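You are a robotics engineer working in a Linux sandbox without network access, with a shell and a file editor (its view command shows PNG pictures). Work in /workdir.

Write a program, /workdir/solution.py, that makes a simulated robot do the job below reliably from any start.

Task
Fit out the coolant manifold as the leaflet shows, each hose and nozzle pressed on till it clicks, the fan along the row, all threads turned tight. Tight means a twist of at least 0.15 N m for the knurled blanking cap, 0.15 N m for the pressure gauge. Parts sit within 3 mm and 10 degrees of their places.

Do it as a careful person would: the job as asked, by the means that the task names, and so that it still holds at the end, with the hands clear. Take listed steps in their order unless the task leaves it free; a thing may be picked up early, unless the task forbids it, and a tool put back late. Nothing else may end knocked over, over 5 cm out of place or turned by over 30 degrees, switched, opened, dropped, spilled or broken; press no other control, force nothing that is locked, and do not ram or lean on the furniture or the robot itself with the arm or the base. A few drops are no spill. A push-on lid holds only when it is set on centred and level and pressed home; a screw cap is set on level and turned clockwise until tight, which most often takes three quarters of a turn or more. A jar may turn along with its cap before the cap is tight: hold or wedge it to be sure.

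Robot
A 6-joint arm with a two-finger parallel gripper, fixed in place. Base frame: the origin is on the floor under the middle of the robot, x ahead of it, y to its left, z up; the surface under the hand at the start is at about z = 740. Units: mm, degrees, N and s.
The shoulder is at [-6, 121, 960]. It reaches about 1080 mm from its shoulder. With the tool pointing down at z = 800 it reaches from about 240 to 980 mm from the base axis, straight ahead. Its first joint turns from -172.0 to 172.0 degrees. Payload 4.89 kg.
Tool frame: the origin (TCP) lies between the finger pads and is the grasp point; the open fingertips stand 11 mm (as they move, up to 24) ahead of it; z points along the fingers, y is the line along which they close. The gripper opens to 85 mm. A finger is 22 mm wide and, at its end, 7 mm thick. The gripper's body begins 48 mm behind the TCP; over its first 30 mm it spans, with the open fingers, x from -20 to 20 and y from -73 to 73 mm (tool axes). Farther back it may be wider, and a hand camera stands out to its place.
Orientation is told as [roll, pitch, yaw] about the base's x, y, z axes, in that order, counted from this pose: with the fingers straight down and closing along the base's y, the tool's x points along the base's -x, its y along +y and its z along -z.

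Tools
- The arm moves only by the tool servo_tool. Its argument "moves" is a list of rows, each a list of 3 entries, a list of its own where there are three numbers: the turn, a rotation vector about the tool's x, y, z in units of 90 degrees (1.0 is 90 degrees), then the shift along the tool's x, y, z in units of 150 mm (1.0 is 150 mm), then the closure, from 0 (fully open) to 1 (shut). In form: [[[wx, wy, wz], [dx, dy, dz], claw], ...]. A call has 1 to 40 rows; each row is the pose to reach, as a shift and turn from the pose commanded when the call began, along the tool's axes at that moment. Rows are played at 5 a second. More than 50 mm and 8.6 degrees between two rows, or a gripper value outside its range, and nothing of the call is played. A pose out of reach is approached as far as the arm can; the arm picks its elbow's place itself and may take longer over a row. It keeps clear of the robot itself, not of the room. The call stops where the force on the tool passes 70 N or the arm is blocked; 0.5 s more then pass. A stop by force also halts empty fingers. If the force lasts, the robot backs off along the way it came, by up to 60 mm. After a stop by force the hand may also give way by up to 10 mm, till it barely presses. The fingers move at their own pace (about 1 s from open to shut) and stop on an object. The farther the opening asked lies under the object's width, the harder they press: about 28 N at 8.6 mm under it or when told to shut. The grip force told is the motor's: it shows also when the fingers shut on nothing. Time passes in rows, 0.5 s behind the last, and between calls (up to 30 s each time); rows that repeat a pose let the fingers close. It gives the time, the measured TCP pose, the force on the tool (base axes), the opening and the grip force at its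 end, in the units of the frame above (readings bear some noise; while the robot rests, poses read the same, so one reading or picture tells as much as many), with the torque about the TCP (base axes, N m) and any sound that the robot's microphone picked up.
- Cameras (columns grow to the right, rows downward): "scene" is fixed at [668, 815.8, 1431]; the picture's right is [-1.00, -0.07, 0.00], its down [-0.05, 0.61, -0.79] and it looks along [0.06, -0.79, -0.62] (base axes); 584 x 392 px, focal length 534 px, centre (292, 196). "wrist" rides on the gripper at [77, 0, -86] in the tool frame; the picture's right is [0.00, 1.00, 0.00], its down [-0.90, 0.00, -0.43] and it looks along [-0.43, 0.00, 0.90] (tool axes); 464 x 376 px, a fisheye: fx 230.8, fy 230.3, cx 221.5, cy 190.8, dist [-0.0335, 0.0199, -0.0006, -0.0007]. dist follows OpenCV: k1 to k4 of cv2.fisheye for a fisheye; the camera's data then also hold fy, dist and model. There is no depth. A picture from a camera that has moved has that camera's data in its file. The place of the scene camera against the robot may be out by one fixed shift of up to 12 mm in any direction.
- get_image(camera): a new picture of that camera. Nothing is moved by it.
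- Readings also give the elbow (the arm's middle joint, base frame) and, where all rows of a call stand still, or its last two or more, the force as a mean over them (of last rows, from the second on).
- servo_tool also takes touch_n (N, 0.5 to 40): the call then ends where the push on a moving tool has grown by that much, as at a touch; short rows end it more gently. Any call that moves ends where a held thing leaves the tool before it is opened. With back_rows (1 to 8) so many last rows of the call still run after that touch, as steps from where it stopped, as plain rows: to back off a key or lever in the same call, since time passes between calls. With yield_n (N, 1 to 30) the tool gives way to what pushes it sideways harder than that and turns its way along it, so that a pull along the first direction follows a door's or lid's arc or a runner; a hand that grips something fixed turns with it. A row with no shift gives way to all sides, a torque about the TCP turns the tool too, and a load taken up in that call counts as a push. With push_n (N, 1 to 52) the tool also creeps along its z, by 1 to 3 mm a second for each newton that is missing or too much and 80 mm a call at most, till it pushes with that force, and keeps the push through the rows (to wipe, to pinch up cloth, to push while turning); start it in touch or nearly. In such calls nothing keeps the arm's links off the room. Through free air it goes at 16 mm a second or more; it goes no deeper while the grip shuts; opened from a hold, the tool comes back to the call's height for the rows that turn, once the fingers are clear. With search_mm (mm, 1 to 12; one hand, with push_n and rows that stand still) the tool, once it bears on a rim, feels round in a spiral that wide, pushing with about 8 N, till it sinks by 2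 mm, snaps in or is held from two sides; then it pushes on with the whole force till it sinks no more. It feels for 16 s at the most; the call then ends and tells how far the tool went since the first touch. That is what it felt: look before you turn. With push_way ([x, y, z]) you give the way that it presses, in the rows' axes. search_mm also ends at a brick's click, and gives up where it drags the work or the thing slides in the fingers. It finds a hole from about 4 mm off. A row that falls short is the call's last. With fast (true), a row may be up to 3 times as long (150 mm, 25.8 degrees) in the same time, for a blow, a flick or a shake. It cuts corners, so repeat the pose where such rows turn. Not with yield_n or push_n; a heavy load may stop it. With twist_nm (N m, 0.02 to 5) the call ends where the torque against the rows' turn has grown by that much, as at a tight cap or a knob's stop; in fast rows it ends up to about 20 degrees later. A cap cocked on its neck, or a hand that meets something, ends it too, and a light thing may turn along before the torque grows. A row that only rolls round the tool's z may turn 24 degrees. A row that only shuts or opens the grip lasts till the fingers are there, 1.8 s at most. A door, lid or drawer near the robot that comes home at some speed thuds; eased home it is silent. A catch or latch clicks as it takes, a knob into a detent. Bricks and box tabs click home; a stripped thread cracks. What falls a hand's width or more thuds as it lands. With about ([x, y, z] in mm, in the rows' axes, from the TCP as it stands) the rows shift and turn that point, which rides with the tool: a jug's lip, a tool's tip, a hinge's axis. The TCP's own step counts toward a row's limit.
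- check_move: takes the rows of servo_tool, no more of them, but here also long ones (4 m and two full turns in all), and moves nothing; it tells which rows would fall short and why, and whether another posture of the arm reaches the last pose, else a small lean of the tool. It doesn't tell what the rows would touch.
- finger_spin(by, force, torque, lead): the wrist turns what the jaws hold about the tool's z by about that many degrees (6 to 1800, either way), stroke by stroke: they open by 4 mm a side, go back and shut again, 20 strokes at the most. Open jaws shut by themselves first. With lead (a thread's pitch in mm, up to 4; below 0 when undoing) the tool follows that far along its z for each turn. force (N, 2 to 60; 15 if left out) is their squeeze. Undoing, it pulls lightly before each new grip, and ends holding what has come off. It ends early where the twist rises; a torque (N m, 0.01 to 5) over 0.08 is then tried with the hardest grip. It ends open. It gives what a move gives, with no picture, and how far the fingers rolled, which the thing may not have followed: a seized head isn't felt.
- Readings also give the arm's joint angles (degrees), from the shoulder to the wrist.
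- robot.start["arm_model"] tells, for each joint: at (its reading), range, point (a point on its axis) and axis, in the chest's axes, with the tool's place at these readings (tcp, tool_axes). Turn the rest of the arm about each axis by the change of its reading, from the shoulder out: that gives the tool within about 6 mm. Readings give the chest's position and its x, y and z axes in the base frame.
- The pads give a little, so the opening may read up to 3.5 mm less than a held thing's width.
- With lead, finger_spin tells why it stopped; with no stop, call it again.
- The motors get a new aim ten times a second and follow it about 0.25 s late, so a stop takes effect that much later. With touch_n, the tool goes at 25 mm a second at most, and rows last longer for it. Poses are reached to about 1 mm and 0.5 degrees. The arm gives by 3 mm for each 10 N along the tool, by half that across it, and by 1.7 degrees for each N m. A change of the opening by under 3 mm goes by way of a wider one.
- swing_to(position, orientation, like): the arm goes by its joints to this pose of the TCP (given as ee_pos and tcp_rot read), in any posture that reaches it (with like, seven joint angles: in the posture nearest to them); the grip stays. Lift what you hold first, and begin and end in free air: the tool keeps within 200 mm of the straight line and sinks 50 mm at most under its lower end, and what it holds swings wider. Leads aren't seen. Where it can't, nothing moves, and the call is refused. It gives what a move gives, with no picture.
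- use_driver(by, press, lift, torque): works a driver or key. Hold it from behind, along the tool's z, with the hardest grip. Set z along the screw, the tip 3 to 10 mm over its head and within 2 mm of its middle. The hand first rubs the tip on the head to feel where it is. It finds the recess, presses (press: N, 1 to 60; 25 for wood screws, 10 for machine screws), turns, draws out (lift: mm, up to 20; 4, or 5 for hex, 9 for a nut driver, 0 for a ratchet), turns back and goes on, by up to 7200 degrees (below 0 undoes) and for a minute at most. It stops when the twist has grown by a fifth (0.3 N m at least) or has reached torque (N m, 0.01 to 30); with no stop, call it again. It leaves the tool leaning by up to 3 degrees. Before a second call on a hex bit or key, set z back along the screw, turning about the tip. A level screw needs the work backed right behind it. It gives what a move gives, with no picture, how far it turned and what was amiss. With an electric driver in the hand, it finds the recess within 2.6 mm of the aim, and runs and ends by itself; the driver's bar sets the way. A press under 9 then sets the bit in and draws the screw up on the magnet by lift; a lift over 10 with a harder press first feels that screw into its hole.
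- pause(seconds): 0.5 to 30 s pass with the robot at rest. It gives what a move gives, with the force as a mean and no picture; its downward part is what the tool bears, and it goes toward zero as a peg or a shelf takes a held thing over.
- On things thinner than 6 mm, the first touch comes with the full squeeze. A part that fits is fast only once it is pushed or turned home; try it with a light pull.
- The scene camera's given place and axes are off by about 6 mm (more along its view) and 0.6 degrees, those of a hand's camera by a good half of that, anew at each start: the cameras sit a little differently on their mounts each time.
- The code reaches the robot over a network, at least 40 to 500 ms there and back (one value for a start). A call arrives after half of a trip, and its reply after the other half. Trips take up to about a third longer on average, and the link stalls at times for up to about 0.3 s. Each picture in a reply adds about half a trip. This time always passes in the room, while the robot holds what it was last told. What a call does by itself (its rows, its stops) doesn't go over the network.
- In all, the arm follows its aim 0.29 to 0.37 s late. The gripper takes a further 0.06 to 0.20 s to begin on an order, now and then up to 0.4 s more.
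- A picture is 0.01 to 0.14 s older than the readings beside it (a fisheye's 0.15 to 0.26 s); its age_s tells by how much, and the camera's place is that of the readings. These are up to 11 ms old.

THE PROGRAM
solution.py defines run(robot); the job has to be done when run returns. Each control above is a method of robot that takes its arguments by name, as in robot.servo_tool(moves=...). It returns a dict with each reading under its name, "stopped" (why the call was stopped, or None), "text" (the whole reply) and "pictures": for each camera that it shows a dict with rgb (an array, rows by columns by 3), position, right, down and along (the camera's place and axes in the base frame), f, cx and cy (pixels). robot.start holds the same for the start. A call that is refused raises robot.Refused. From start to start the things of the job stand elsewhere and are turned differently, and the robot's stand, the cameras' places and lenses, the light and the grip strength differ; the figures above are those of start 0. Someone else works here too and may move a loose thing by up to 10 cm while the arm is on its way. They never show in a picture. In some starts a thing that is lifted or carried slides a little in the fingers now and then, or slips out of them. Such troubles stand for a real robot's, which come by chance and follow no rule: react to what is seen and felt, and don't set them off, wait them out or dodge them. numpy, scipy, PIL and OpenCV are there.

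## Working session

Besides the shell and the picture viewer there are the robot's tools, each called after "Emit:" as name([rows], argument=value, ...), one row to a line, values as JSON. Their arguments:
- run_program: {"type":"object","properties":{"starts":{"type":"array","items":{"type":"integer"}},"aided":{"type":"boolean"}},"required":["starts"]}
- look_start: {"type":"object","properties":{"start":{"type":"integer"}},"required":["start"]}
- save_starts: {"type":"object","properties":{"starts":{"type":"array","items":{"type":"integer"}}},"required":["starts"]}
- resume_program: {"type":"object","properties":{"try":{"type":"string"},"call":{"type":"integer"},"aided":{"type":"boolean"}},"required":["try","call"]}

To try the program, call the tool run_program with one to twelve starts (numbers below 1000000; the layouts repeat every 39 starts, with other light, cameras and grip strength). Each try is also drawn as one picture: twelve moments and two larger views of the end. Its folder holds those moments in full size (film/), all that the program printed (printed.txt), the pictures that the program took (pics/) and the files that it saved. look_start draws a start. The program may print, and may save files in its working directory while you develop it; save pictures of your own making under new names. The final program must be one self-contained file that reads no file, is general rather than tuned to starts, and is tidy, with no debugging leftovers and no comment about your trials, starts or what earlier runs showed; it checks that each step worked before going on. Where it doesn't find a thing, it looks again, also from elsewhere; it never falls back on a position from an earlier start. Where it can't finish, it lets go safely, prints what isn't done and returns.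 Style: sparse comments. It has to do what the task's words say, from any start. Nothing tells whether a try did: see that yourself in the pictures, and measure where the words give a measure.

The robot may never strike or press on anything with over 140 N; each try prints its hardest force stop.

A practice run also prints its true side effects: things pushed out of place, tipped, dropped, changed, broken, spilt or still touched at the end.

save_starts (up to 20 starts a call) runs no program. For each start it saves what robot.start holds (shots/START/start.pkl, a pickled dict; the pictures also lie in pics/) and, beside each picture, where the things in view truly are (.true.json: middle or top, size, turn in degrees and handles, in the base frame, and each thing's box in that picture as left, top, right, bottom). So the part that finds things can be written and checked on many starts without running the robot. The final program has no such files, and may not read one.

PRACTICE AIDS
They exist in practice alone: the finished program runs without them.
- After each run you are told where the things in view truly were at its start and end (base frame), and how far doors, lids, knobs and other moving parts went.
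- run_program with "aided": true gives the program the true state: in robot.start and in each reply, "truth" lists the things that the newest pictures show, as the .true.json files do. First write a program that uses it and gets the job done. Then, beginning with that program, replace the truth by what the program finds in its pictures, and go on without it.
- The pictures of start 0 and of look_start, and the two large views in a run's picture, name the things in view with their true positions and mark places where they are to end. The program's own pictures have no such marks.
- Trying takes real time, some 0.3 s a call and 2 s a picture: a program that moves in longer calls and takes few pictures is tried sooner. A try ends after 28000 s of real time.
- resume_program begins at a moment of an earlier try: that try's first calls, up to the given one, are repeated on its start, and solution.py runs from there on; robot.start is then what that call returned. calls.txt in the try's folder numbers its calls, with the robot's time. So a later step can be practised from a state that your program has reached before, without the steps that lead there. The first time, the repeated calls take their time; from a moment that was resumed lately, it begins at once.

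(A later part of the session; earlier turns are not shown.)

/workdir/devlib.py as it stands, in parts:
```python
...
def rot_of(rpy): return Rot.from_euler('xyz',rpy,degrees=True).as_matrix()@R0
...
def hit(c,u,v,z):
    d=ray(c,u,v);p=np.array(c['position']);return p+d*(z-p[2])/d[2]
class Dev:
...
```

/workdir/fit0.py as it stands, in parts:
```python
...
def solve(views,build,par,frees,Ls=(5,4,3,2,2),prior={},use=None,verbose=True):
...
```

View /workdir/viz/a.png

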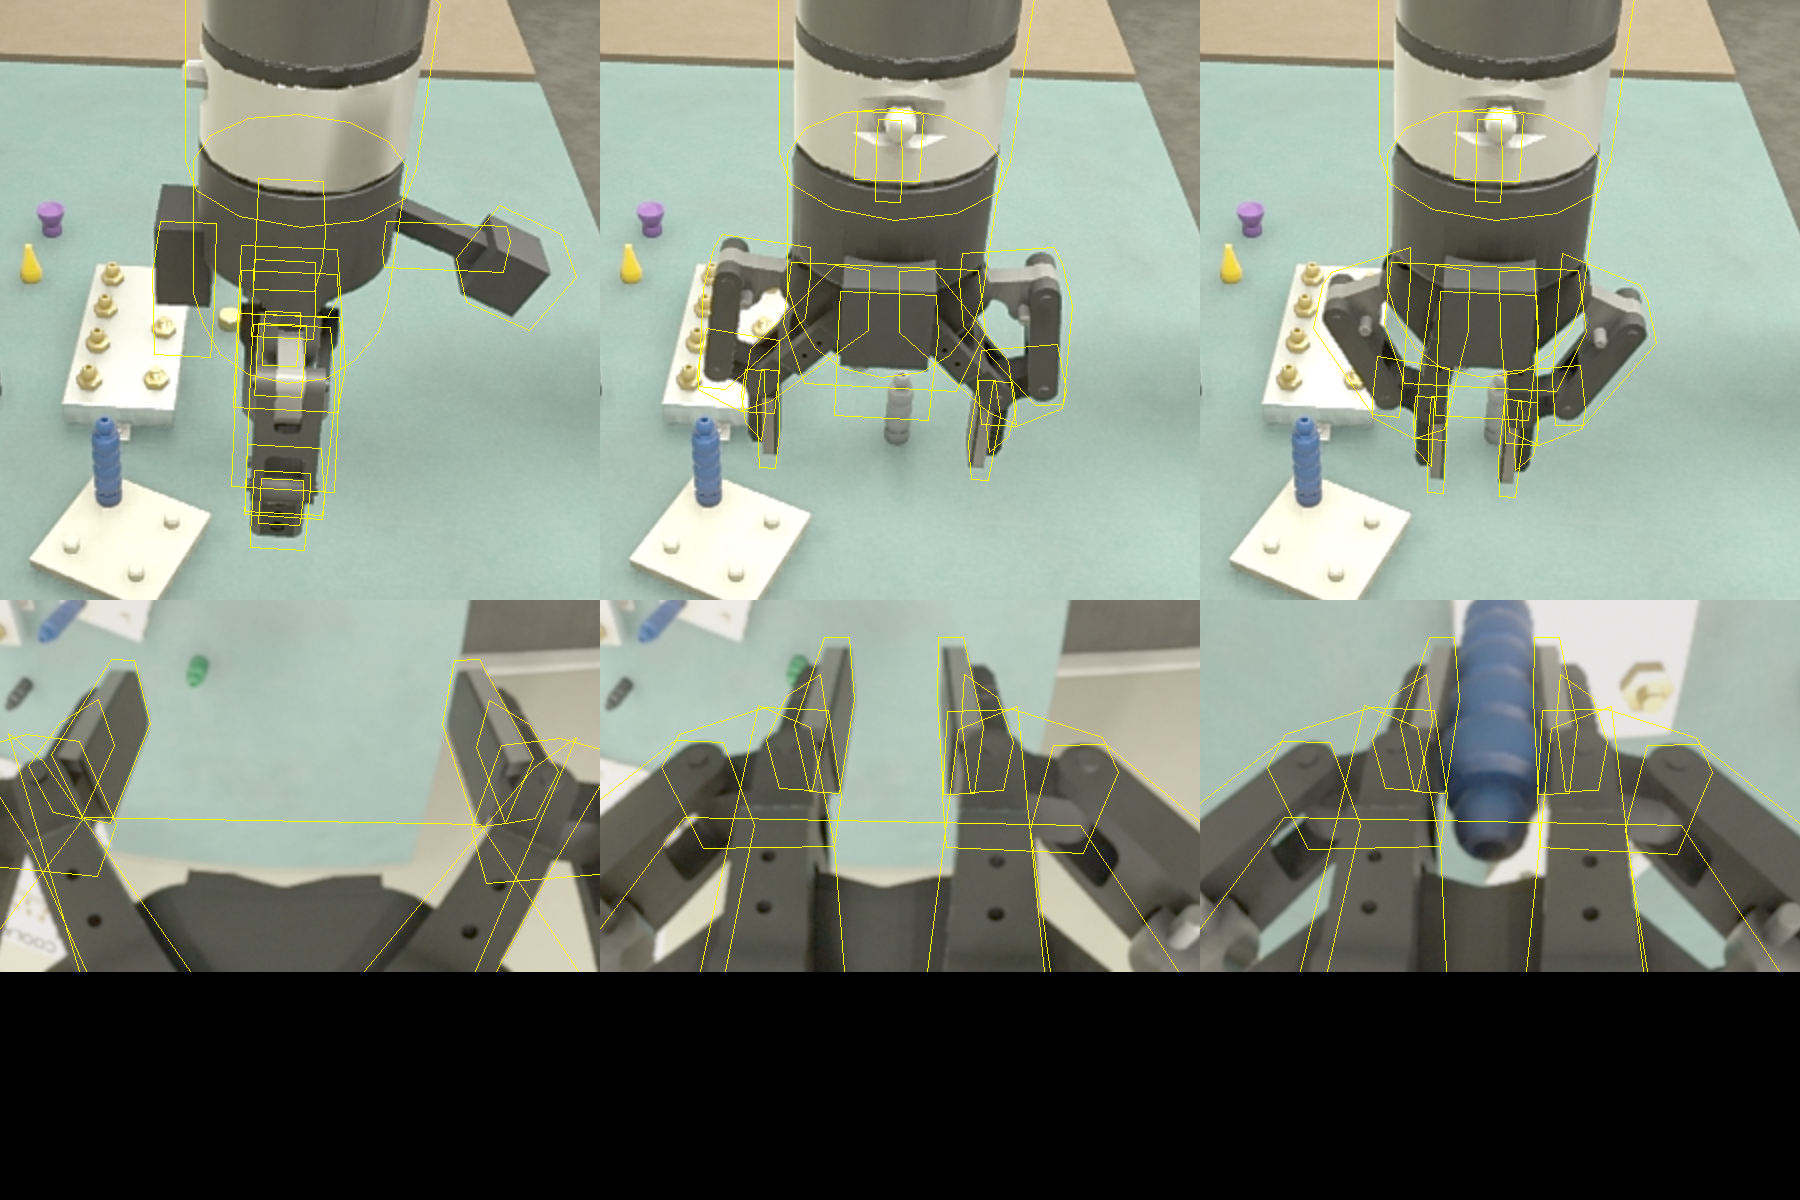

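```bash
cd /workdir; df -h . | tail -1; python3 - <<'E'
from devlib import *
for s in (0,1,2,3,4,5,17,30):
    d=pickle.load(open(f'shots/{s}/start.pkl','rb'));c=d['pictures']['wrist'];R=rot_of(d['tcp_rot'])
    print(np.round(R.T@(np.array(c['position'])-d['ee_pos']),1),np.round(R.T@c['along'],3),c['cx'],c['cy'],c['fy'],c['dist'])
E
mkdir -p src; cat > src/a_geom.py <<'E'
"""Fits out the coolant manifold in the leaflet's order: gauge, caps, hoses, nozzles.

Lengths are in mm, angles in degrees. A pose is a 4 x 4 matrix in the robot's base frame.
"""
from functools import lru_cache

import cv2
import numpy as np
from scipy.optimize import least_squares
from scipy.spatial import ConvexHull
from scipy.spatial.transform import Rotation

TABLE = 740.0
UP = np.array([0.0, 0.0, 1.0])


class Trouble(Exception):
    """A step did not work out."""


# ---------------------------------------------------------------- geometry

def pose(at=(0, 0, 0), turn=(0, 0, 0)):
    T = np.eye(4)
    T[:3, :3] = Rotation.from_rotvec(turn, degrees=True).as_matrix()
    T[:3, 3] = at
    return T


def shifted(T, by):
    return pose(by) @ T


def apply(T, points):
    return points @ T[:3, :3].T + T[:3, 3]


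def between(A, B):
    """Pose B as seen from pose A."""
    return np.linalg.solve(A, B)


def turn_of(T):
    return Rotation.from_matrix(T[:3, :3]).as_rotvec(degrees=True)


def unit(v):
    return v / np.maximum(np.linalg.norm(v, axis=-1, keepdims=True), 1e-9)


def angle(a, b):
    return np.degrees(np.arccos(np.clip(unit(a) @ unit(b), -1, 1)))


def wrap(degrees):
    return (degrees + 180) % 360 - 180


def heading(v):
    return np.degrees(np.arctan2(v[1], v[0]))


def lean_between(a, b):
    """The least turn that takes direction a to direction b."""
    return unit(np.cross(a, b)) * angle(a, b)


DOWN = pose(turn=(0, 180, 0))


def tool_pose(at, yaw=0.0, pitch=0.0):
    """Fingers down, then swung by pitch away from the camera's side, then turned by yaw."""
    return pose(at, yaw * UP) @ pose(turn=(0, -pitch, 0)) @ DOWN


def rings(profile, sides=20):
    a = np.arange(sides) * 2 * np.pi / sides
    return np.vstack([np.c_[r * np.cos(a), r * np.sin(a), np.full(sides, h)] for r, h in profile])


def slab(outline, half):
    return np.array([(x, y, z) for y, z in outline for x in (-half, half)], float)


def block(half_x, half_y, low, high):
    return slab([(y, z) for y in (-half_y, half_y) for z in (low, high)], half_x)


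def ball(top):
    return [(7.5 * np.cos(a), top - 6.5 + 7.5 * np.sin(a)) for a in np.linspace(-1.05, 1.05, 7)]


def skin(pieces, spacing):
    """Points spread over the surfaces of convex pieces."""
    points = []
    for piece in pieces:
        for a, b, c in piece[ConvexHull(piece).simplices]:
            n = int(2 * max(np.linalg.norm([b - a, c - a, c - b], axis=1)) / spacing) + 1
            i, j = np.triu_indices(n + 1)
            points.append(a + np.outer(i / n, b - a) + np.outer((n - j) / n, c - a))
    points = np.vstack(points)
    return points[np.unique(np.round(points / spacing), axis=0, return_index=True)[1]]


def faces_of(pieces):
    """The bounding planes of each convex piece, padded to one length."""
    planes = [np.unique(ConvexHull(p).equations.round(4), axis=0) for p in pieces]
    return np.array([np.resize(p, (max(map(len, planes)), 4)) for p in planes], np.float32)


def gap(faces, points):
    """How far the nearest point lies outside the pieces (negative: inside)."""
    if not len(points):
        return np.inf
    reach = faces[..., :3].reshape(-1, 3) @ points.T.astype(np.float32)
    return float((reach.reshape(*faces.shape[:2], -1) + faces[..., 3:]).max(1).min())


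# ---------------------------------------------------------------- the things

BLOCK_HEIGHT = 26.0
SEAT_HEIGHT = BLOCK_HEIGHT + 8
STUDS = [(-32, 75), (-32, 0), (-32, -75)]
NIPPLES = [(30, 81), (30, 27), (30, -27), (30, -81)]
SOCKET = [(11, 0), (11.7, 2.5), (11.7, 8.5), (10.1, 14)]
SOCKET_DEPTH = 12


class Thing:
    """A union of convex pieces; its origin is the middle of its foot."""

    def __init__(self, name, pieces, spacing=4):
        self.name, self.pieces, self.pose = name, pieces, None
        self.skin = skin(pieces, spacing)
        self.height = self.skin[:, 2].max()

    def placed(self, at=None):
        return [apply(self.pose if at is None else at, p) for p in self.pieces]


class Part(Thing):
    """grip is the fingertips' height over the foot; seat is in the manifold's frame."""

    def __init__(self, name, colour, profiles, grip, seat, screwed=False, blade=None):
        super().__init__(name, [rings(p) for p in profiles] + ([] if blade is None else [blade]), 2.5)
        self.colour, self.grip, self.seat, self.screwed = colour, grip, pose(seat), screwed
        self.profiles, self.round = profiles, blade is None
        self.middle = np.array([0, 0, self.height / 2])
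        self.base, self.fitted = None, False


def make_parts():
    def hose(name, colour, links, grip, port):
        bulges = [[(10.4, h), (11.7, h + 4.5), (11.7, h + 9.5), (9.5, h + 18)]
                  for h in range(14, 16 * links - 2, 16)]
        profiles = [SOCKET, *bulges, ball(16 * links + 12)]
        return Part(name, colour, profiles, grip, (*NIPPLES[port], SEAT_HEIGHT))

    def nozzle(name, colour, profiles, grip, base, blade=None):
        seat = base.seat[:3, 3] + (base.height - SOCKET_DEPTH) * UP
        part = Part(name, colour, profiles, grip, seat, blade=blade)
        part.base = base
        return part

    gauge = Part("pressure gauge", "gauge", [[(12, 0), (12, 11.5)], [(19.8, 11.5), (19.8, 28.5)]],
                 12, (*STUDS[1], SEAT_HEIGHT), screwed=True)
    caps = [Part(f"{side} blanking cap", "brass", [[(12.2, 0), (12.2, 14), (11.2, 15)]],
                 3, (*stud, SEAT_HEIGHT), screwed=True)
            for side, stud in (("left", STUDS[0]), ("right", STUDS[2]))]
    black = hose("three-link hose", "black", 3, 15, 0)
    blue = hose("five-link hose", "blue", 5, 31, 1)
    green = hose("two-link hose", "green", 2, 4.5, 2)
    grey = hose("four-link hose", "grey", 4, 15, 3)
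    blade = np.vstack([block(7.7, 7.5, 13, 13.1), block(2.6, 20.5, 39.9, 40)])
    return [gauge, *caps, blue, black, grey, green,
            nozzle("fan nozzle", "red", [SOCKET], 2, blue, blade),
            nozzle("wide nozzle", "white", [[(11, 0), (12, 3.5), (12, 7.5), (7.4, 31)]], 2, black),
            nozzle("bell nozzle", "purple", [SOCKET, [(10.4, 14), (15.9, 29), (15.9, 33)]], 16, grey),
            nozzle("fine nozzle", "yellow",
                   [SOCKET, [(10.1, 14), (7.2, 22)], [(7.2, 22), (2.8, 44)]], 2, green)]


def port_pieces(port):
    nut = rings([(12.2, BLOCK_HEIGHT), (12.2, SEAT_HEIGHT)], 6)
    tip = ball(SEAT_HEIGHT + 13) if port in NIPPLES else [(4.7, SEAT_HEIGHT), (4.7, SEAT_HEIGHT + 9.3)]
    return [nut + (*port, 0), rings(tip) + (*port, 0)]


def make_manifold():
    ports = [piece for port in STUDS + NIPPLES for piece in port_pieces(port)]
    return Thing("manifold", [block(51, 109, 0, BLOCK_HEIGHT), block(11, 130, 0, 7), *ports], 5)


def make_holder():
    pegs = [rings([(6, 12), (6, 22)], 8) + (x, y, 0) for x in (-30, 30) for y in (-30, 30)]
    return Thing("hose holder", [block(55, 55, 0, 12), *pegs], 6)


def make_leaflet():
    card = np.array([(x, y, z) for x, z in ((0, 0), (125, 268), (130, 0)) for y in (-210, 210)], float)
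    return Thing("leaflet", [card], 12)


# ---------------------------------------------------------------- the robot's shape

PAD_HALF, PAD_LENGTH, FULL_WIDTH = 11, 37, 85


def fingertip(width):
    """How far the fingertips stand ahead of the TCP at this opening."""
    return np.sqrt(56.8 ** 2 - (37 - (FULL_WIDTH - width) / 2) ** 2) - 32


@lru_cache(None)
def hand_pieces(width):
    y, t = width / 2, fingertip(width)
    swing = np.arctan2(t + 32, 37 - (FULL_WIDTH - width) / 2) - 0.99
    ky, kz = 30.6 + 31.8 * np.cos(swing), -83.4 + 31.8 * np.sin(swing)
    finger = [slab([(y, t), (y + 7, t), (y + 7.5, t - 38), (y, t - 38)], PAD_HALF),
              slab([(y + 6, t - 5), (y + 13, t - 14), (y + 14, t - 40), (y + 6, t - 40)], 8),
              slab([(y + 2, t - 37), (y + 14, t - 37), (y + 31, t - 47), (y + 31, t - 57), (y + 2, t - 52)], 14),
              slab([(y + 1, t - 48), (y + 13, t - 42), (20, -78), (6, -76)], 19.5),
              slab([(y + 20, t - 48), (y + 31, t - 49), (ky + 7, kz), (ky + 3, kz - 7), (30, -90), (30, -76)], 14)]
    palm = np.vstack([block(13, 22, -49, -48), block(30, 36, -80, -72)])
    body = [rings([(38, -78), (41, -200)], 10),
            block(11, 18, -114, -76) - (41, 0, 0),
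            apply(pose((77, 0, -86), (0, -25.5, 0)), block(14, 14, -28, 1)),
            block(22, 6, -124, -94) + (56, 0, 0)]
    return [*finger, *(p * (1, -1, 1) for p in finger), palm, *body]


@lru_cache(None)
def hand_faces(width):
    return faces_of(hand_pieces(width))


class Posture:
    """The arm's elbow-up solution for a tool pose."""
    SHOULDER = np.array([60.0, 0.0, 960.0])
    UPPER, FORE, SIDE, WRIST, TOOL = 425, 392, 134, 100, 242

    def __init__(self, T):
        x, z = T[:3, 0], T[:3, 2]
        last = T[:3, 3] - self.TOOL * z
        out = last - self.SHOULDER
        radius = max(np.hypot(out[0], out[1]), self.SIDE)
        self.swivel = heading(out) - np.degrees(np.arcsin(self.SIDE / radius))
        ahead, left = pose(turn=self.swivel * UP)[:3, :2].T
        link = unit(np.cross(z, left))
        middle = last - self.WRIST * link
        first = middle - self.SIDE * left
        self.roll = np.degrees(np.arctan2(np.cross(x, link) @ z, -link @ x))
        self.span = np.linalg.norm(first - self.SHOULDER)
        way = unit(first - self.SHOULDER)
        along = (self.UPPER ** 2 - self.FORE ** 2 + self.span ** 2) / (2 * self.span)
        elbow = self.SHOULDER + along * way + np.sqrt(max(self.UPPER ** 2 - along ** 2, 0)) * np.cross(way, left)
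        self.limbs = [(last + 60 * z, last - 20 * z), (last, middle - 20 * link),
                      (middle, first - 20 * left), (first, elbow)]
        self.in_reach = 330 < self.span < 813 and radius > 250
        self.possible = self.in_reach and abs(self.roll) < 170 and abs(z @ left) < 0.9

    def gap(self, points):
        least = min(min(a[2], b[2]) for a, b in self.limbs) - TABLE
        for a, b in self.limbs if len(points) else []:
            share = np.clip((points - a) @ (b - a) / ((b - a) @ (b - a)), 0, 1)
            least = min(least, np.linalg.norm(points - a - np.outer(share, b - a), axis=1).min())
        return least - 55


E
cat > src/b_arm.py <<'E'
# ---------------------------------------------------------------- motion

def lean_and_yaw(T):
    """Splits a tool's turn into a lean and a yaw that is unwrapped as the wrist joint runs."""
    lean = lean_between(-UP, T[:3, 2])
    yaw = heading(-(pose(turn=-lean) @ T)[:3, 0])
    posture = Posture(T)
    near = posture.swivel - posture.roll
    return np.r_[lean[:2], near + wrap(yaw - near)]


def line(A, B, step=44.0, eased=True):
    """Poses from A (left out) to B, one for each row."""
    a, b = np.r_[A[:3, 3], lean_and_yaw(A)], np.r_[B[:3, 3], lean_and_yaw(B)]
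    d = b - a
    length = max(np.linalg.norm(d[:3]) / step, (np.hypot(*d[3:5]) + abs(d[5])) / min(7.8, step))
    count = max(1, int(np.ceil(length * (1.25 if eased else 1) + (1 if eased and length > 0.2 else 0))))
    shares = np.arange(1, count + 1) / count
    if eased:
        shares = np.interp(shares, [0, 0.1, 0.2, 0.8, 0.9, 1], [0, 0.03, 0.125, 0.875, 0.97, 1])
    return [pose(q[:3], (*q[3:5], 0)) @ pose(turn=q[5] * UP) @ DOWN for q in a + np.outer(shares, d)]


class Arm:
    def __init__(self, robot):
        self.robot, self.reply = robot, robot.start
        self.aim, self.closure, self.heard = self.pose, 0.0, ""

    @property
    def pose(self):
        T = pose(self.reply["ee_pos"])
        T[:3, :3] = Rotation.from_euler("xyz", self.reply["tcp_rot"], degrees=True).as_matrix()
        return T @ DOWN

    @property
    def width(self):
        return self.reply["gripper_width"]

    def call(self, tool, **arguments):
        self.reply = getattr(self.robot, tool)(**arguments)
        self.heard += " ".join(t for t in self.reply["text"].splitlines() if t.startswith("heard"))
        return self.reply

    def follow(self, poses, **limits):
        """Plays the poses as rows; returns why the arm stopped early, or None."""
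        while poses:
            rows = []
            for T in poses[:40]:
                step = between(self.aim, T)
                if rows and np.linalg.norm(turn_of(step)) > 160:
                    break
                rows.append([(turn_of(step) / 90).tolist(), (step[:3, 3] / 150).tolist(), self.closure])
            reply = self.call("servo_tool", moves=rows, **limits)
            self.aim, poses = poses[len(rows) - 1], poses[len(rows):]
            stopped = reply["stopped"] or ("out of reach" if "out of reach" in reply["text"] else None)
            if stopped or "push_n" in limits:
                self.aim = self.pose
            if stopped:
                return stopped
        return None

    def creep(self, goal, step=2.0, **limits):
        """A slow straight move, which also works off the joints' friction."""
        return self.follow(line(self.aim, goal, step, eased=False) + [goal], **limits)

    def set_width(self, width):
        self.closure = float(np.clip(1 - width / FULL_WIDTH, 0, 1))
        self.follow([self.aim])


E
cat > src/c_see.py <<'E'
# ---------------------------------------------------------------- pictures

class Camera:
    """The hand camera: its lens, and its mount on the tool, which calibration corrects."""

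    def __init__(self, picture, tool):
        self.focal = np.array([picture["f"], picture.get("fy", picture["f"])])
        self.centre = np.array([picture["cx"], picture["cy"]])
        self.dist = picture["dist"]
        self.stated = between(tool, self.stated_pose(picture))
        self.mount, self.doubt = self.stated, 16
        rows, columns = np.shape(picture["rgb"])[:2]
        flat = (np.dstack(np.meshgrid(np.arange(columns), np.arange(rows))) - self.centre) / self.focal
        angles = np.linspace(0, 1.6, 400)
        off_axis = np.interp(np.linalg.norm(flat, axis=2), self.bent(angles), angles)
        self.rays = np.dstack([unit(flat) * np.sin(off_axis)[..., None], np.cos(off_axis)])
        self.lit = off_axis < 1.03

    @staticmethod
    def stated_pose(picture):
        T = pose(picture["position"])
        T[:3, :3] = Rotation.from_matrix(np.c_[picture["right"], picture["down"], picture["along"]]).as_matrix()
        return T

    def bent(self, t):
        return t * (1 + sum(k * t ** (2 * i + 2) for i, k in enumerate(self.dist)))

    def pixels(self, points):
        r = np.maximum(np.hypot(points[..., 0], points[..., 1]), 1e-9)
        scale = self.bent(np.minimum(np.arctan2(r, points[..., 2]), 1.6)) / r
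        return self.centre + self.focal * points[..., :2] * scale[..., None]


def sample(image, pixels, smooth=cv2.INTER_LINEAR):
    return cv2.remap(image, pixels.astype(np.float32), None, smooth)


class View:
    def __init__(self, camera, picture, tool, width):
        self.camera, self.width = camera, width
        self.tool = camera.stated_pose(picture) @ np.linalg.inv(camera.stated)
        self.tool[:3, 3] = tool[:3, 3]
        self.rgb = np.asarray(picture["rgb"], np.float32)
        self.refresh()

    def refresh(self):
        hand = [apply(self.tool, p) for p in hand_pieces(round(self.width))[:11]]
        self.free = self.camera.lit & ~self.mask(hand, self.camera.doubt)

    @property
    def pose(self):
        return self.tool @ self.camera.mount

    def project(self, points):
        T = self.pose
        return self.camera.pixels((points - T[:3, 3]) @ T[:3, :3])

    def on_level(self, z):
        """Where each pixel's ray meets the level z."""
        T = self.pose
        rays = self.camera.rays @ T[:3, :3].T
        return T[:3, 3] + rays * ((z - T[2, 3]) / np.minimum(rays[..., 2:], -1e-3))

    def sees(self, points):
        return sample(self.free.astype(np.uint8), self.project(points)[None], cv2.INTER_NEAREST)[0] > 0

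    def hulls(self, pieces):
        """Each piece's outline: its corners in space, and on a plane square to the line of sight."""
        T = self.pose
        along = unit(np.vstack(pieces).mean(0) - T[:3, 3])
        across = unit(np.cross(T[:3, 1], along))
        axes = np.c_[across, np.cross(along, across), along]
        for piece in pieces:
            q = (piece - T[:3, 3]) @ axes
            flat = self.camera.focal[0] * q[:, :2] / np.maximum(q[:, 2:], 1)
            order = cv2.convexHull(flat.astype(np.float32), returnPoints=False)[:, 0]
            yield piece[order], flat[order]

    def polygons(self, pieces):
        for piece in pieces:
            corners, _ = next(self.hulls([piece]))
            if len(corners) < 12:
                shares = np.linspace(0, 1, 8, endpoint=False)[None, :, None]
                corners = (corners[:, None] * (1 - shares) + np.roll(corners, -1, 0)[:, None] * shares)
            yield self.project(corners.reshape(-1, 3))

    def mask(self, pieces, grow=0):
        canvas = np.zeros(self.rgb.shape[:2], np.uint8)
        for polygon in self.polygons(pieces):
            cv2.fillPoly(canvas, [np.round(polygon * 8).astype(np.int32)], 1, shift=3)
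        if grow:
            canvas = cv2.dilate(canvas, cv2.getStructuringElement(cv2.MORPH_ELLIPSE, (2 * grow + 1,) * 2))
        return canvas > 0

    def outline(self, pieces, step=2.0):
        """Points in space on the silhouette of the pieces, and its outward normals in the picture."""
        hulls = list(self.hulls(pieces))
        points, tangents = [], []
        for k, (corners, flat) in enumerate(hulls):
            edges, flat_edges = np.roll(corners, -1, 0) - corners, np.roll(flat, -1, 0) - flat
            ends = np.r_[0, np.cumsum(np.linalg.norm(flat_edges, axis=1))]
            place = np.interp(np.arange(step / 2, ends[-1], step), ends, np.arange(len(ends)))
            i, share = place.astype(int), (place % 1)[:, None]
            spots, open_ = flat[i] + share * flat_edges[i], np.ones(len(i), bool)
            for _, other in hulls[:k] + hulls[k + 1:]:
                out = unit(np.roll(other, -1, 0) - other)[:, ::-1] * (1, -1)
                open_ &= (spots @ out.T - (other * out).sum(1)).max(1) > 0.05
            points.append((corners[i] + share * edges[i])[open_])
            tangents.append(unit(edges[i])[open_])
        points, tangents = np.vstack(points), np.vstack(tangents)
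        return points, unit(self.project(points + 0.05 * tangents) - self.project(points))[:, ::-1] * (1, -1)

    def edges(self, pieces, reach):
        """Pairs silhouette points with the colour edges that lie within reach pixels of them."""
        points, normals = self.outline(pieces)
        pixels = self.project(points)
        offsets = np.arange(-reach - 1.25, reach + 1.26, 0.25)
        if not len(points):
            return points, normals, pixels
        grid = pixels[:, None] + offsets[None, :, None] * normals[:, None]
        colour = sample(self.rgb, grid, cv2.INTER_CUBIC)
        colour -= 0.7 * colour.mean(2, keepdims=True)
        change = np.linalg.norm(colour[:, 8:] - colour[:, :-8], axis=2)
        before, at, after, offsets = change[:, :-2], change[:, 1:-1], change[:, 2:], offsets[5:-5]
        free = sample(self.free.astype(np.uint8), grid[:, 5:-5], cv2.INTER_NEAREST) > 0
        strength = at * ((at >= before) & (at > after) & free) * np.exp(-0.5 * (offsets / reach) ** 2)
        best = np.arange(len(points)), strength.argmax(1)
        bend = np.minimum(before[best] - 2 * at[best] + after[best], -1e-6)
        found = offsets[best[1]] + np.clip((before[best] - after[best]) / bend, -1, 1) / 8
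        good = (strength[best] > 4) & free[:, len(offsets) // 2]
        return points[good], normals[good], (pixels + found[:, None] * normals)[good]

    def tint(self):
        """Log brightness and two log colour ratios, all counted from the table's."""
        spots = self.on_level(TABLE)
        near = self.free & (np.abs(spots[..., 0] - 750) < 330) & (np.abs(spots[..., 1]) < 500)
        red, green, blue = np.log(self.rgb + 4).transpose(2, 0, 1)
        tint = np.dstack([(red + green + blue) / 3, red - green, blue - green])
        return tint - np.median(tint[near if near.any() else self.free], axis=0)


def align(views, shapes, start, slack, reaches, camera=None):
    """Moves the pose start till the shapes' silhouettes lie on the views' edges.

    slack bounds the shifts along and the turns about the pose's own axes; 0 holds one fixed.
    With a camera, its mount is fitted too. Returns the pose and the share of the outline that fits.
    """
    slack = np.r_[slack, [8, 8, 8, 0.7, 0.7, 0.7] if camera else [0] * 6]
    x = np.zeros(12)

    def current(values):
        x[slack > 0] = values
        if camera:
            camera.mount = camera.stated @ pose(x[6:9], x[9:])
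        return start @ pose(x[:3], x[3:6])

    def misses(values):
        T = current(values)
        rows = [((view.project(apply(T, points)) - pixels) * normals).sum(1)
                for view, points, normals, pixels in pairs]
        return np.concatenate(rows + [0.3 * values / slack[slack > 0]])

    if camera:
        error = between(camera.stated, camera.mount)
        x[6:] = np.r_[error[:3, 3], turn_of(error)]
    values = x[slack > 0]
    for reach in reaches:
        T, pairs = current(values), []
        for view in views:
            found = [view.edges([apply(T, p) for p in pieces], reach) for pieces in shapes]
            points, normals, pixels = (np.vstack(column) for column in zip(*found))
            pairs.append((view, apply(np.linalg.inv(T), points), normals, pixels))
        values = least_squares(misses, values, loss="cauchy", f_scale=max(0.35, reach / 5),
                               x_scale="jac", max_nfev=12).x
    close = (np.abs(misses(values)[:-len(values)]) < 0.8).sum()
    T = current(values)
    total = sum(view.sees(view.outline([apply(T, p) for p in pieces])[0]).sum()
                for view in views for pieces in shapes)
    return T, close / max(total, 1)


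class Plan:
    """A grid of 3 mm cells over the table, for finding the large flat things."""
    XS, YS = np.arange(400, 1300, 3.0), np.arange(-650, 650, 3.0)

    @classmethod
    def of(cls, views, measure, z):
        cells = np.dstack([*np.meshgrid(cls.XS, cls.YS), np.full((len(cls.YS), len(cls.XS)), z)])
        total, count = 0, 0
        for view in views:
            pixels = view.project(cells)
            total = total + sample((measure(view) * view.free).astype(np.float32), pixels)
            count = count + sample(view.free.astype(np.float32), pixels)
        return total / np.maximum(count, 1)

    @classmethod
    def best(cls, layers, radius, yaws):
        """layers pair a plan with a function of (x, y) that gives the cells to be high and to be low."""
        X, Y = np.meshgrid(*[np.arange(-(radius // 3), radius // 3 + 1) * 3.0] * 2)
        found = []
        for yaw in yaws:
            c, s = np.cos(np.radians(yaw)), np.sin(np.radians(yaw))
            score = 0
            for plan, pattern in layers:
                high, low = pattern(c * X + s * Y, c * Y - s * X)
                kernel = (high / high.sum() - low / low.sum()).astype(np.float32)
                score = score + cv2.filter2D(plan, -1, kernel, borderType=cv2.BORDER_CONSTANT)
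            j, i = np.unravel_index(score.argmax(), score.shape)
            found.append((score[j, i], pose((cls.XS[i], cls.YS[j], TABLE), yaw * UP)))
        return max(found, key=lambda f: f[0])


def rectangle(half_x, half_y):
    def pattern(x, y):
        outside = np.maximum(abs(x) - half_x, abs(y) - half_y)
        return outside < 0, (outside > 3) & (outside < 15)
    return pattern


def not_table(view):
    return np.clip((view.tint()[..., 1] - 0.05) / 0.15, 0, 1)


def find_manifold(views):
    def brass(view):
        tint = view.tint()
        return np.clip((tint[..., 1] - tint[..., 2] - 0.4) / 0.3, 0, 1)

    def ports(x, y):
        on_port = np.any([np.hypot(x - px, y - py) < 11 for px, py in STUDS + NIPPLES], axis=0)
        return on_port, rectangle(51, 109)(x, y)[0] & ~on_port

    return Plan.best([(Plan.of(views, not_table, TABLE + BLOCK_HEIGHT), rectangle(51, 109)),
                      (Plan.of(views, brass, TABLE + SEAT_HEIGHT), ports)], 140, range(-180, 180, 4))


E
cat > src/z_dev.py <<'E'


# ======== development wrapper
import pickle, time, traceback
LOG = []
class Spy:
    def __init__(s, robot):
        s.r = robot; s.start = robot.start; s.Refused = robot.Refused; s.last = robot.start; s.n = 0; s.truth = robot.start.get('truth')
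        s.keep(robot.start)
    def keep(s, o):
        for cam, c in o['pictures'].items():
            if cam != 'wrist': continue
            c = dict(c); c['rgb'] = cv2.imencode('.png', np.asarray(c['rgb'], np.uint8))[1]
            LOG.append(dict(n=s.n, pic=c, ee_pos=s.last['ee_pos'], tcp_rot=s.last['tcp_rot'], gripper_width=s.last['gripper_width'], truth=o.get('truth'), tag=TAG[0]))
    def __getattr__(s, name):
        def f(**kw):
            o = getattr(s.r, name)(**kw); s.n += 1
            if 'ee_pos' in o: s.last = o
            if name == 'get_image':
                s.keep(o); s.truth = o.get('truth'); return o
            k = {a: b for a, b in kw.items() if a != 'moves'}
            extra = [l for l in o['text'].split('\n') if not l.startswith(('chest', 'elbow', 'joint', 'clock', 'ee_pos', 'tcp_rot', 'force', 'mean force', 'ft_', 'grip'))]
            if 'ee_pos' in o:
                print(f"  .{s.n} t{o['clock']:.0f} {name[:6]} {len(kw.get('moves', []))} {k or ''} {o['ee_pos']} {o['tcp_rot']} F{o.get('mean force', o['force'])} Tz{o['ft_torque'][2]} w{o['gripper_width']} g{o['grip_force']} {' | '.join(extra)[:170]}")
            return o
        return f
TAG = ['']
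_run = run
def run(robot):
    t = time.time(); c = time.process_time()
    try:
        _run(Spy(robot))
    finally:
        pickle.dump(LOG, open('log.pkl', 'wb'))
        print('real', round(time.time() - t), 'cpu', round(time.process_time() - c), 'pics', len(LOG))
E
cat > src/survey_only.py <<'E'
def run(robot):
    arm = Arm(robot)
    cam = Camera(robot.start["pictures"]["wrist"], arm.pose)
    def look(T):
        arm.follow(line(arm.aim, T) + [T] * 2)
        return View(cam, robot.get_image(camera="wrist")["pictures"]["wrist"], arm.pose, arm.width)
    views = [look(tool_pose((680, 0, 1060), 0, 15))]
    score, M = find_manifold(views)
    c = M[:3, 3] * (1, 1, 0)
    for at, yaw, pitch in (((-60, -130, 1010), -50, 10), ((-50, -40, 1020), -150, 0), ((-60, 130, 1010), 50, 10), ((-50, 40, 1020), 140, 0)):
        views.append(look(tool_pose(c + at, yaw, pitch)))
    top = [[block(51, 109, BLOCK_HEIGHT, BLOCK_HEIGHT)]]
    M, fit = align(views, top, M, [30, 30, 0, 0, 0, 10], (12, 8, 4, 2), cam)
    print('coarse', score, M[:3, 3], fit, between(cam.stated, cam.mount)[:3, 3])
    c = M[:3, 3] * (1, 1, 0)
    for at, yaw, pitch in (((0, 0, 895), 115, 0), ((0, 0, 910), 0, 20), ((0, 0, 895), -125, 0)):
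        views.append(look(tool_pose(c + at, yaw, pitch)))
    cam.doubt = 5
    for v in views: v.refresh()
    M, fit = align(views, top + [port_pieces(p) for p in STUDS + NIPPLES], M, [5, 5, 3, 0, 0, 3], (4, 2, 2), cam)
    E = between(cam.stated, cam.mount)
    print('fine', M[:3, 3].round(2), turn_of(M).round(2), round(fit, 2), E[:3, 3].round(2), turn_of(E).round(2))
E
cat src/a_geom.py src/b_arm.py src/c_see.py src/survey_only.py src/z_dev.py > solution.py; python3 -c "
import time;t=time.time()
from solution import *
P=make_parts();m=make_manifold();h=make_holder();l=make_leaflet();print([len(p.skin) for p in P+[m,h,l]],time.time()-t)
p=Posture(tool_pose((460.7,371.7,1041.1)));print(p.swivel,p.roll,p.limbs[-1])
p=Posture(tool_pose((1065,-226.9,869.1),-7,58));print(p.swivel,p.roll,p.limbs[-1],p.span)
"
```

```text
/dev/vda        252G  1.6G   80G   2% /
[ 77.5   0.7 -85.8] [-0.43   0.     0.903] 221.5 190.8 230.3 [-0.0335  0.0199 -0.0006 -0.0007]
[ 76.9  -1.1 -85.8] [-0.43   0.     0.903] 221.5 190.8 230.3 [-0.0335  0.0199 -0.0006 -0.0007]
[ 76.9  -0.8 -86.1] [-0.429 -0.001  0.903] 221.5 190.8 230.3 [-0.0335  0.0199 -0.0006 -0.0007]
[ 78.    0.8 -85.8] [-0.43  -0.     0.903] 221.5 190.8 230.3 [-0.0335  0.0199 -0.0006 -0.0007]
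[ 77.4   0.9 -86.1] [-0.43  -0.     0.903] 221.5 190.8 230.3 [-0.0335  0.0199 -0.0006 -0.0007]
[ 78.    1.  -85.8] [-0.431  0.     0.902] 221.5 190.8 230.3 [-0.0335  0.0199 -0.0006 -0.0007]
[ 75.9  -0.6 -86. ] [-0.43   0.002  0.903] 221.5 190.8 230.3 [-0.0335  0.0199 -0.0006 -0.0007]
[ 77.8   0.6 -85.8] [-0.429  0.002  0.903] 221.5 190.8 230.3 [-0.0335  0.0199 -0.0006 -0.0007]
[891, 394, 394, 1726, 1074, 1397, 741, 712, 506, 782, 568, 3113, 862, 2521] 0.7584700584411621
28.657797483664247 28.65779748366425 (array([ 437.21339168,  206.15731901, 1283.1       ]), array([ 104.35736599,   24.24250001, 1381.98308648]))
-23.473713387656264 -8.906095637793644 (array([ 757.85003921, -303.05321263,  913.55810994]), array([ 433.32741204, -162.12375901, 1082.34185785])) 762.228821329502
```

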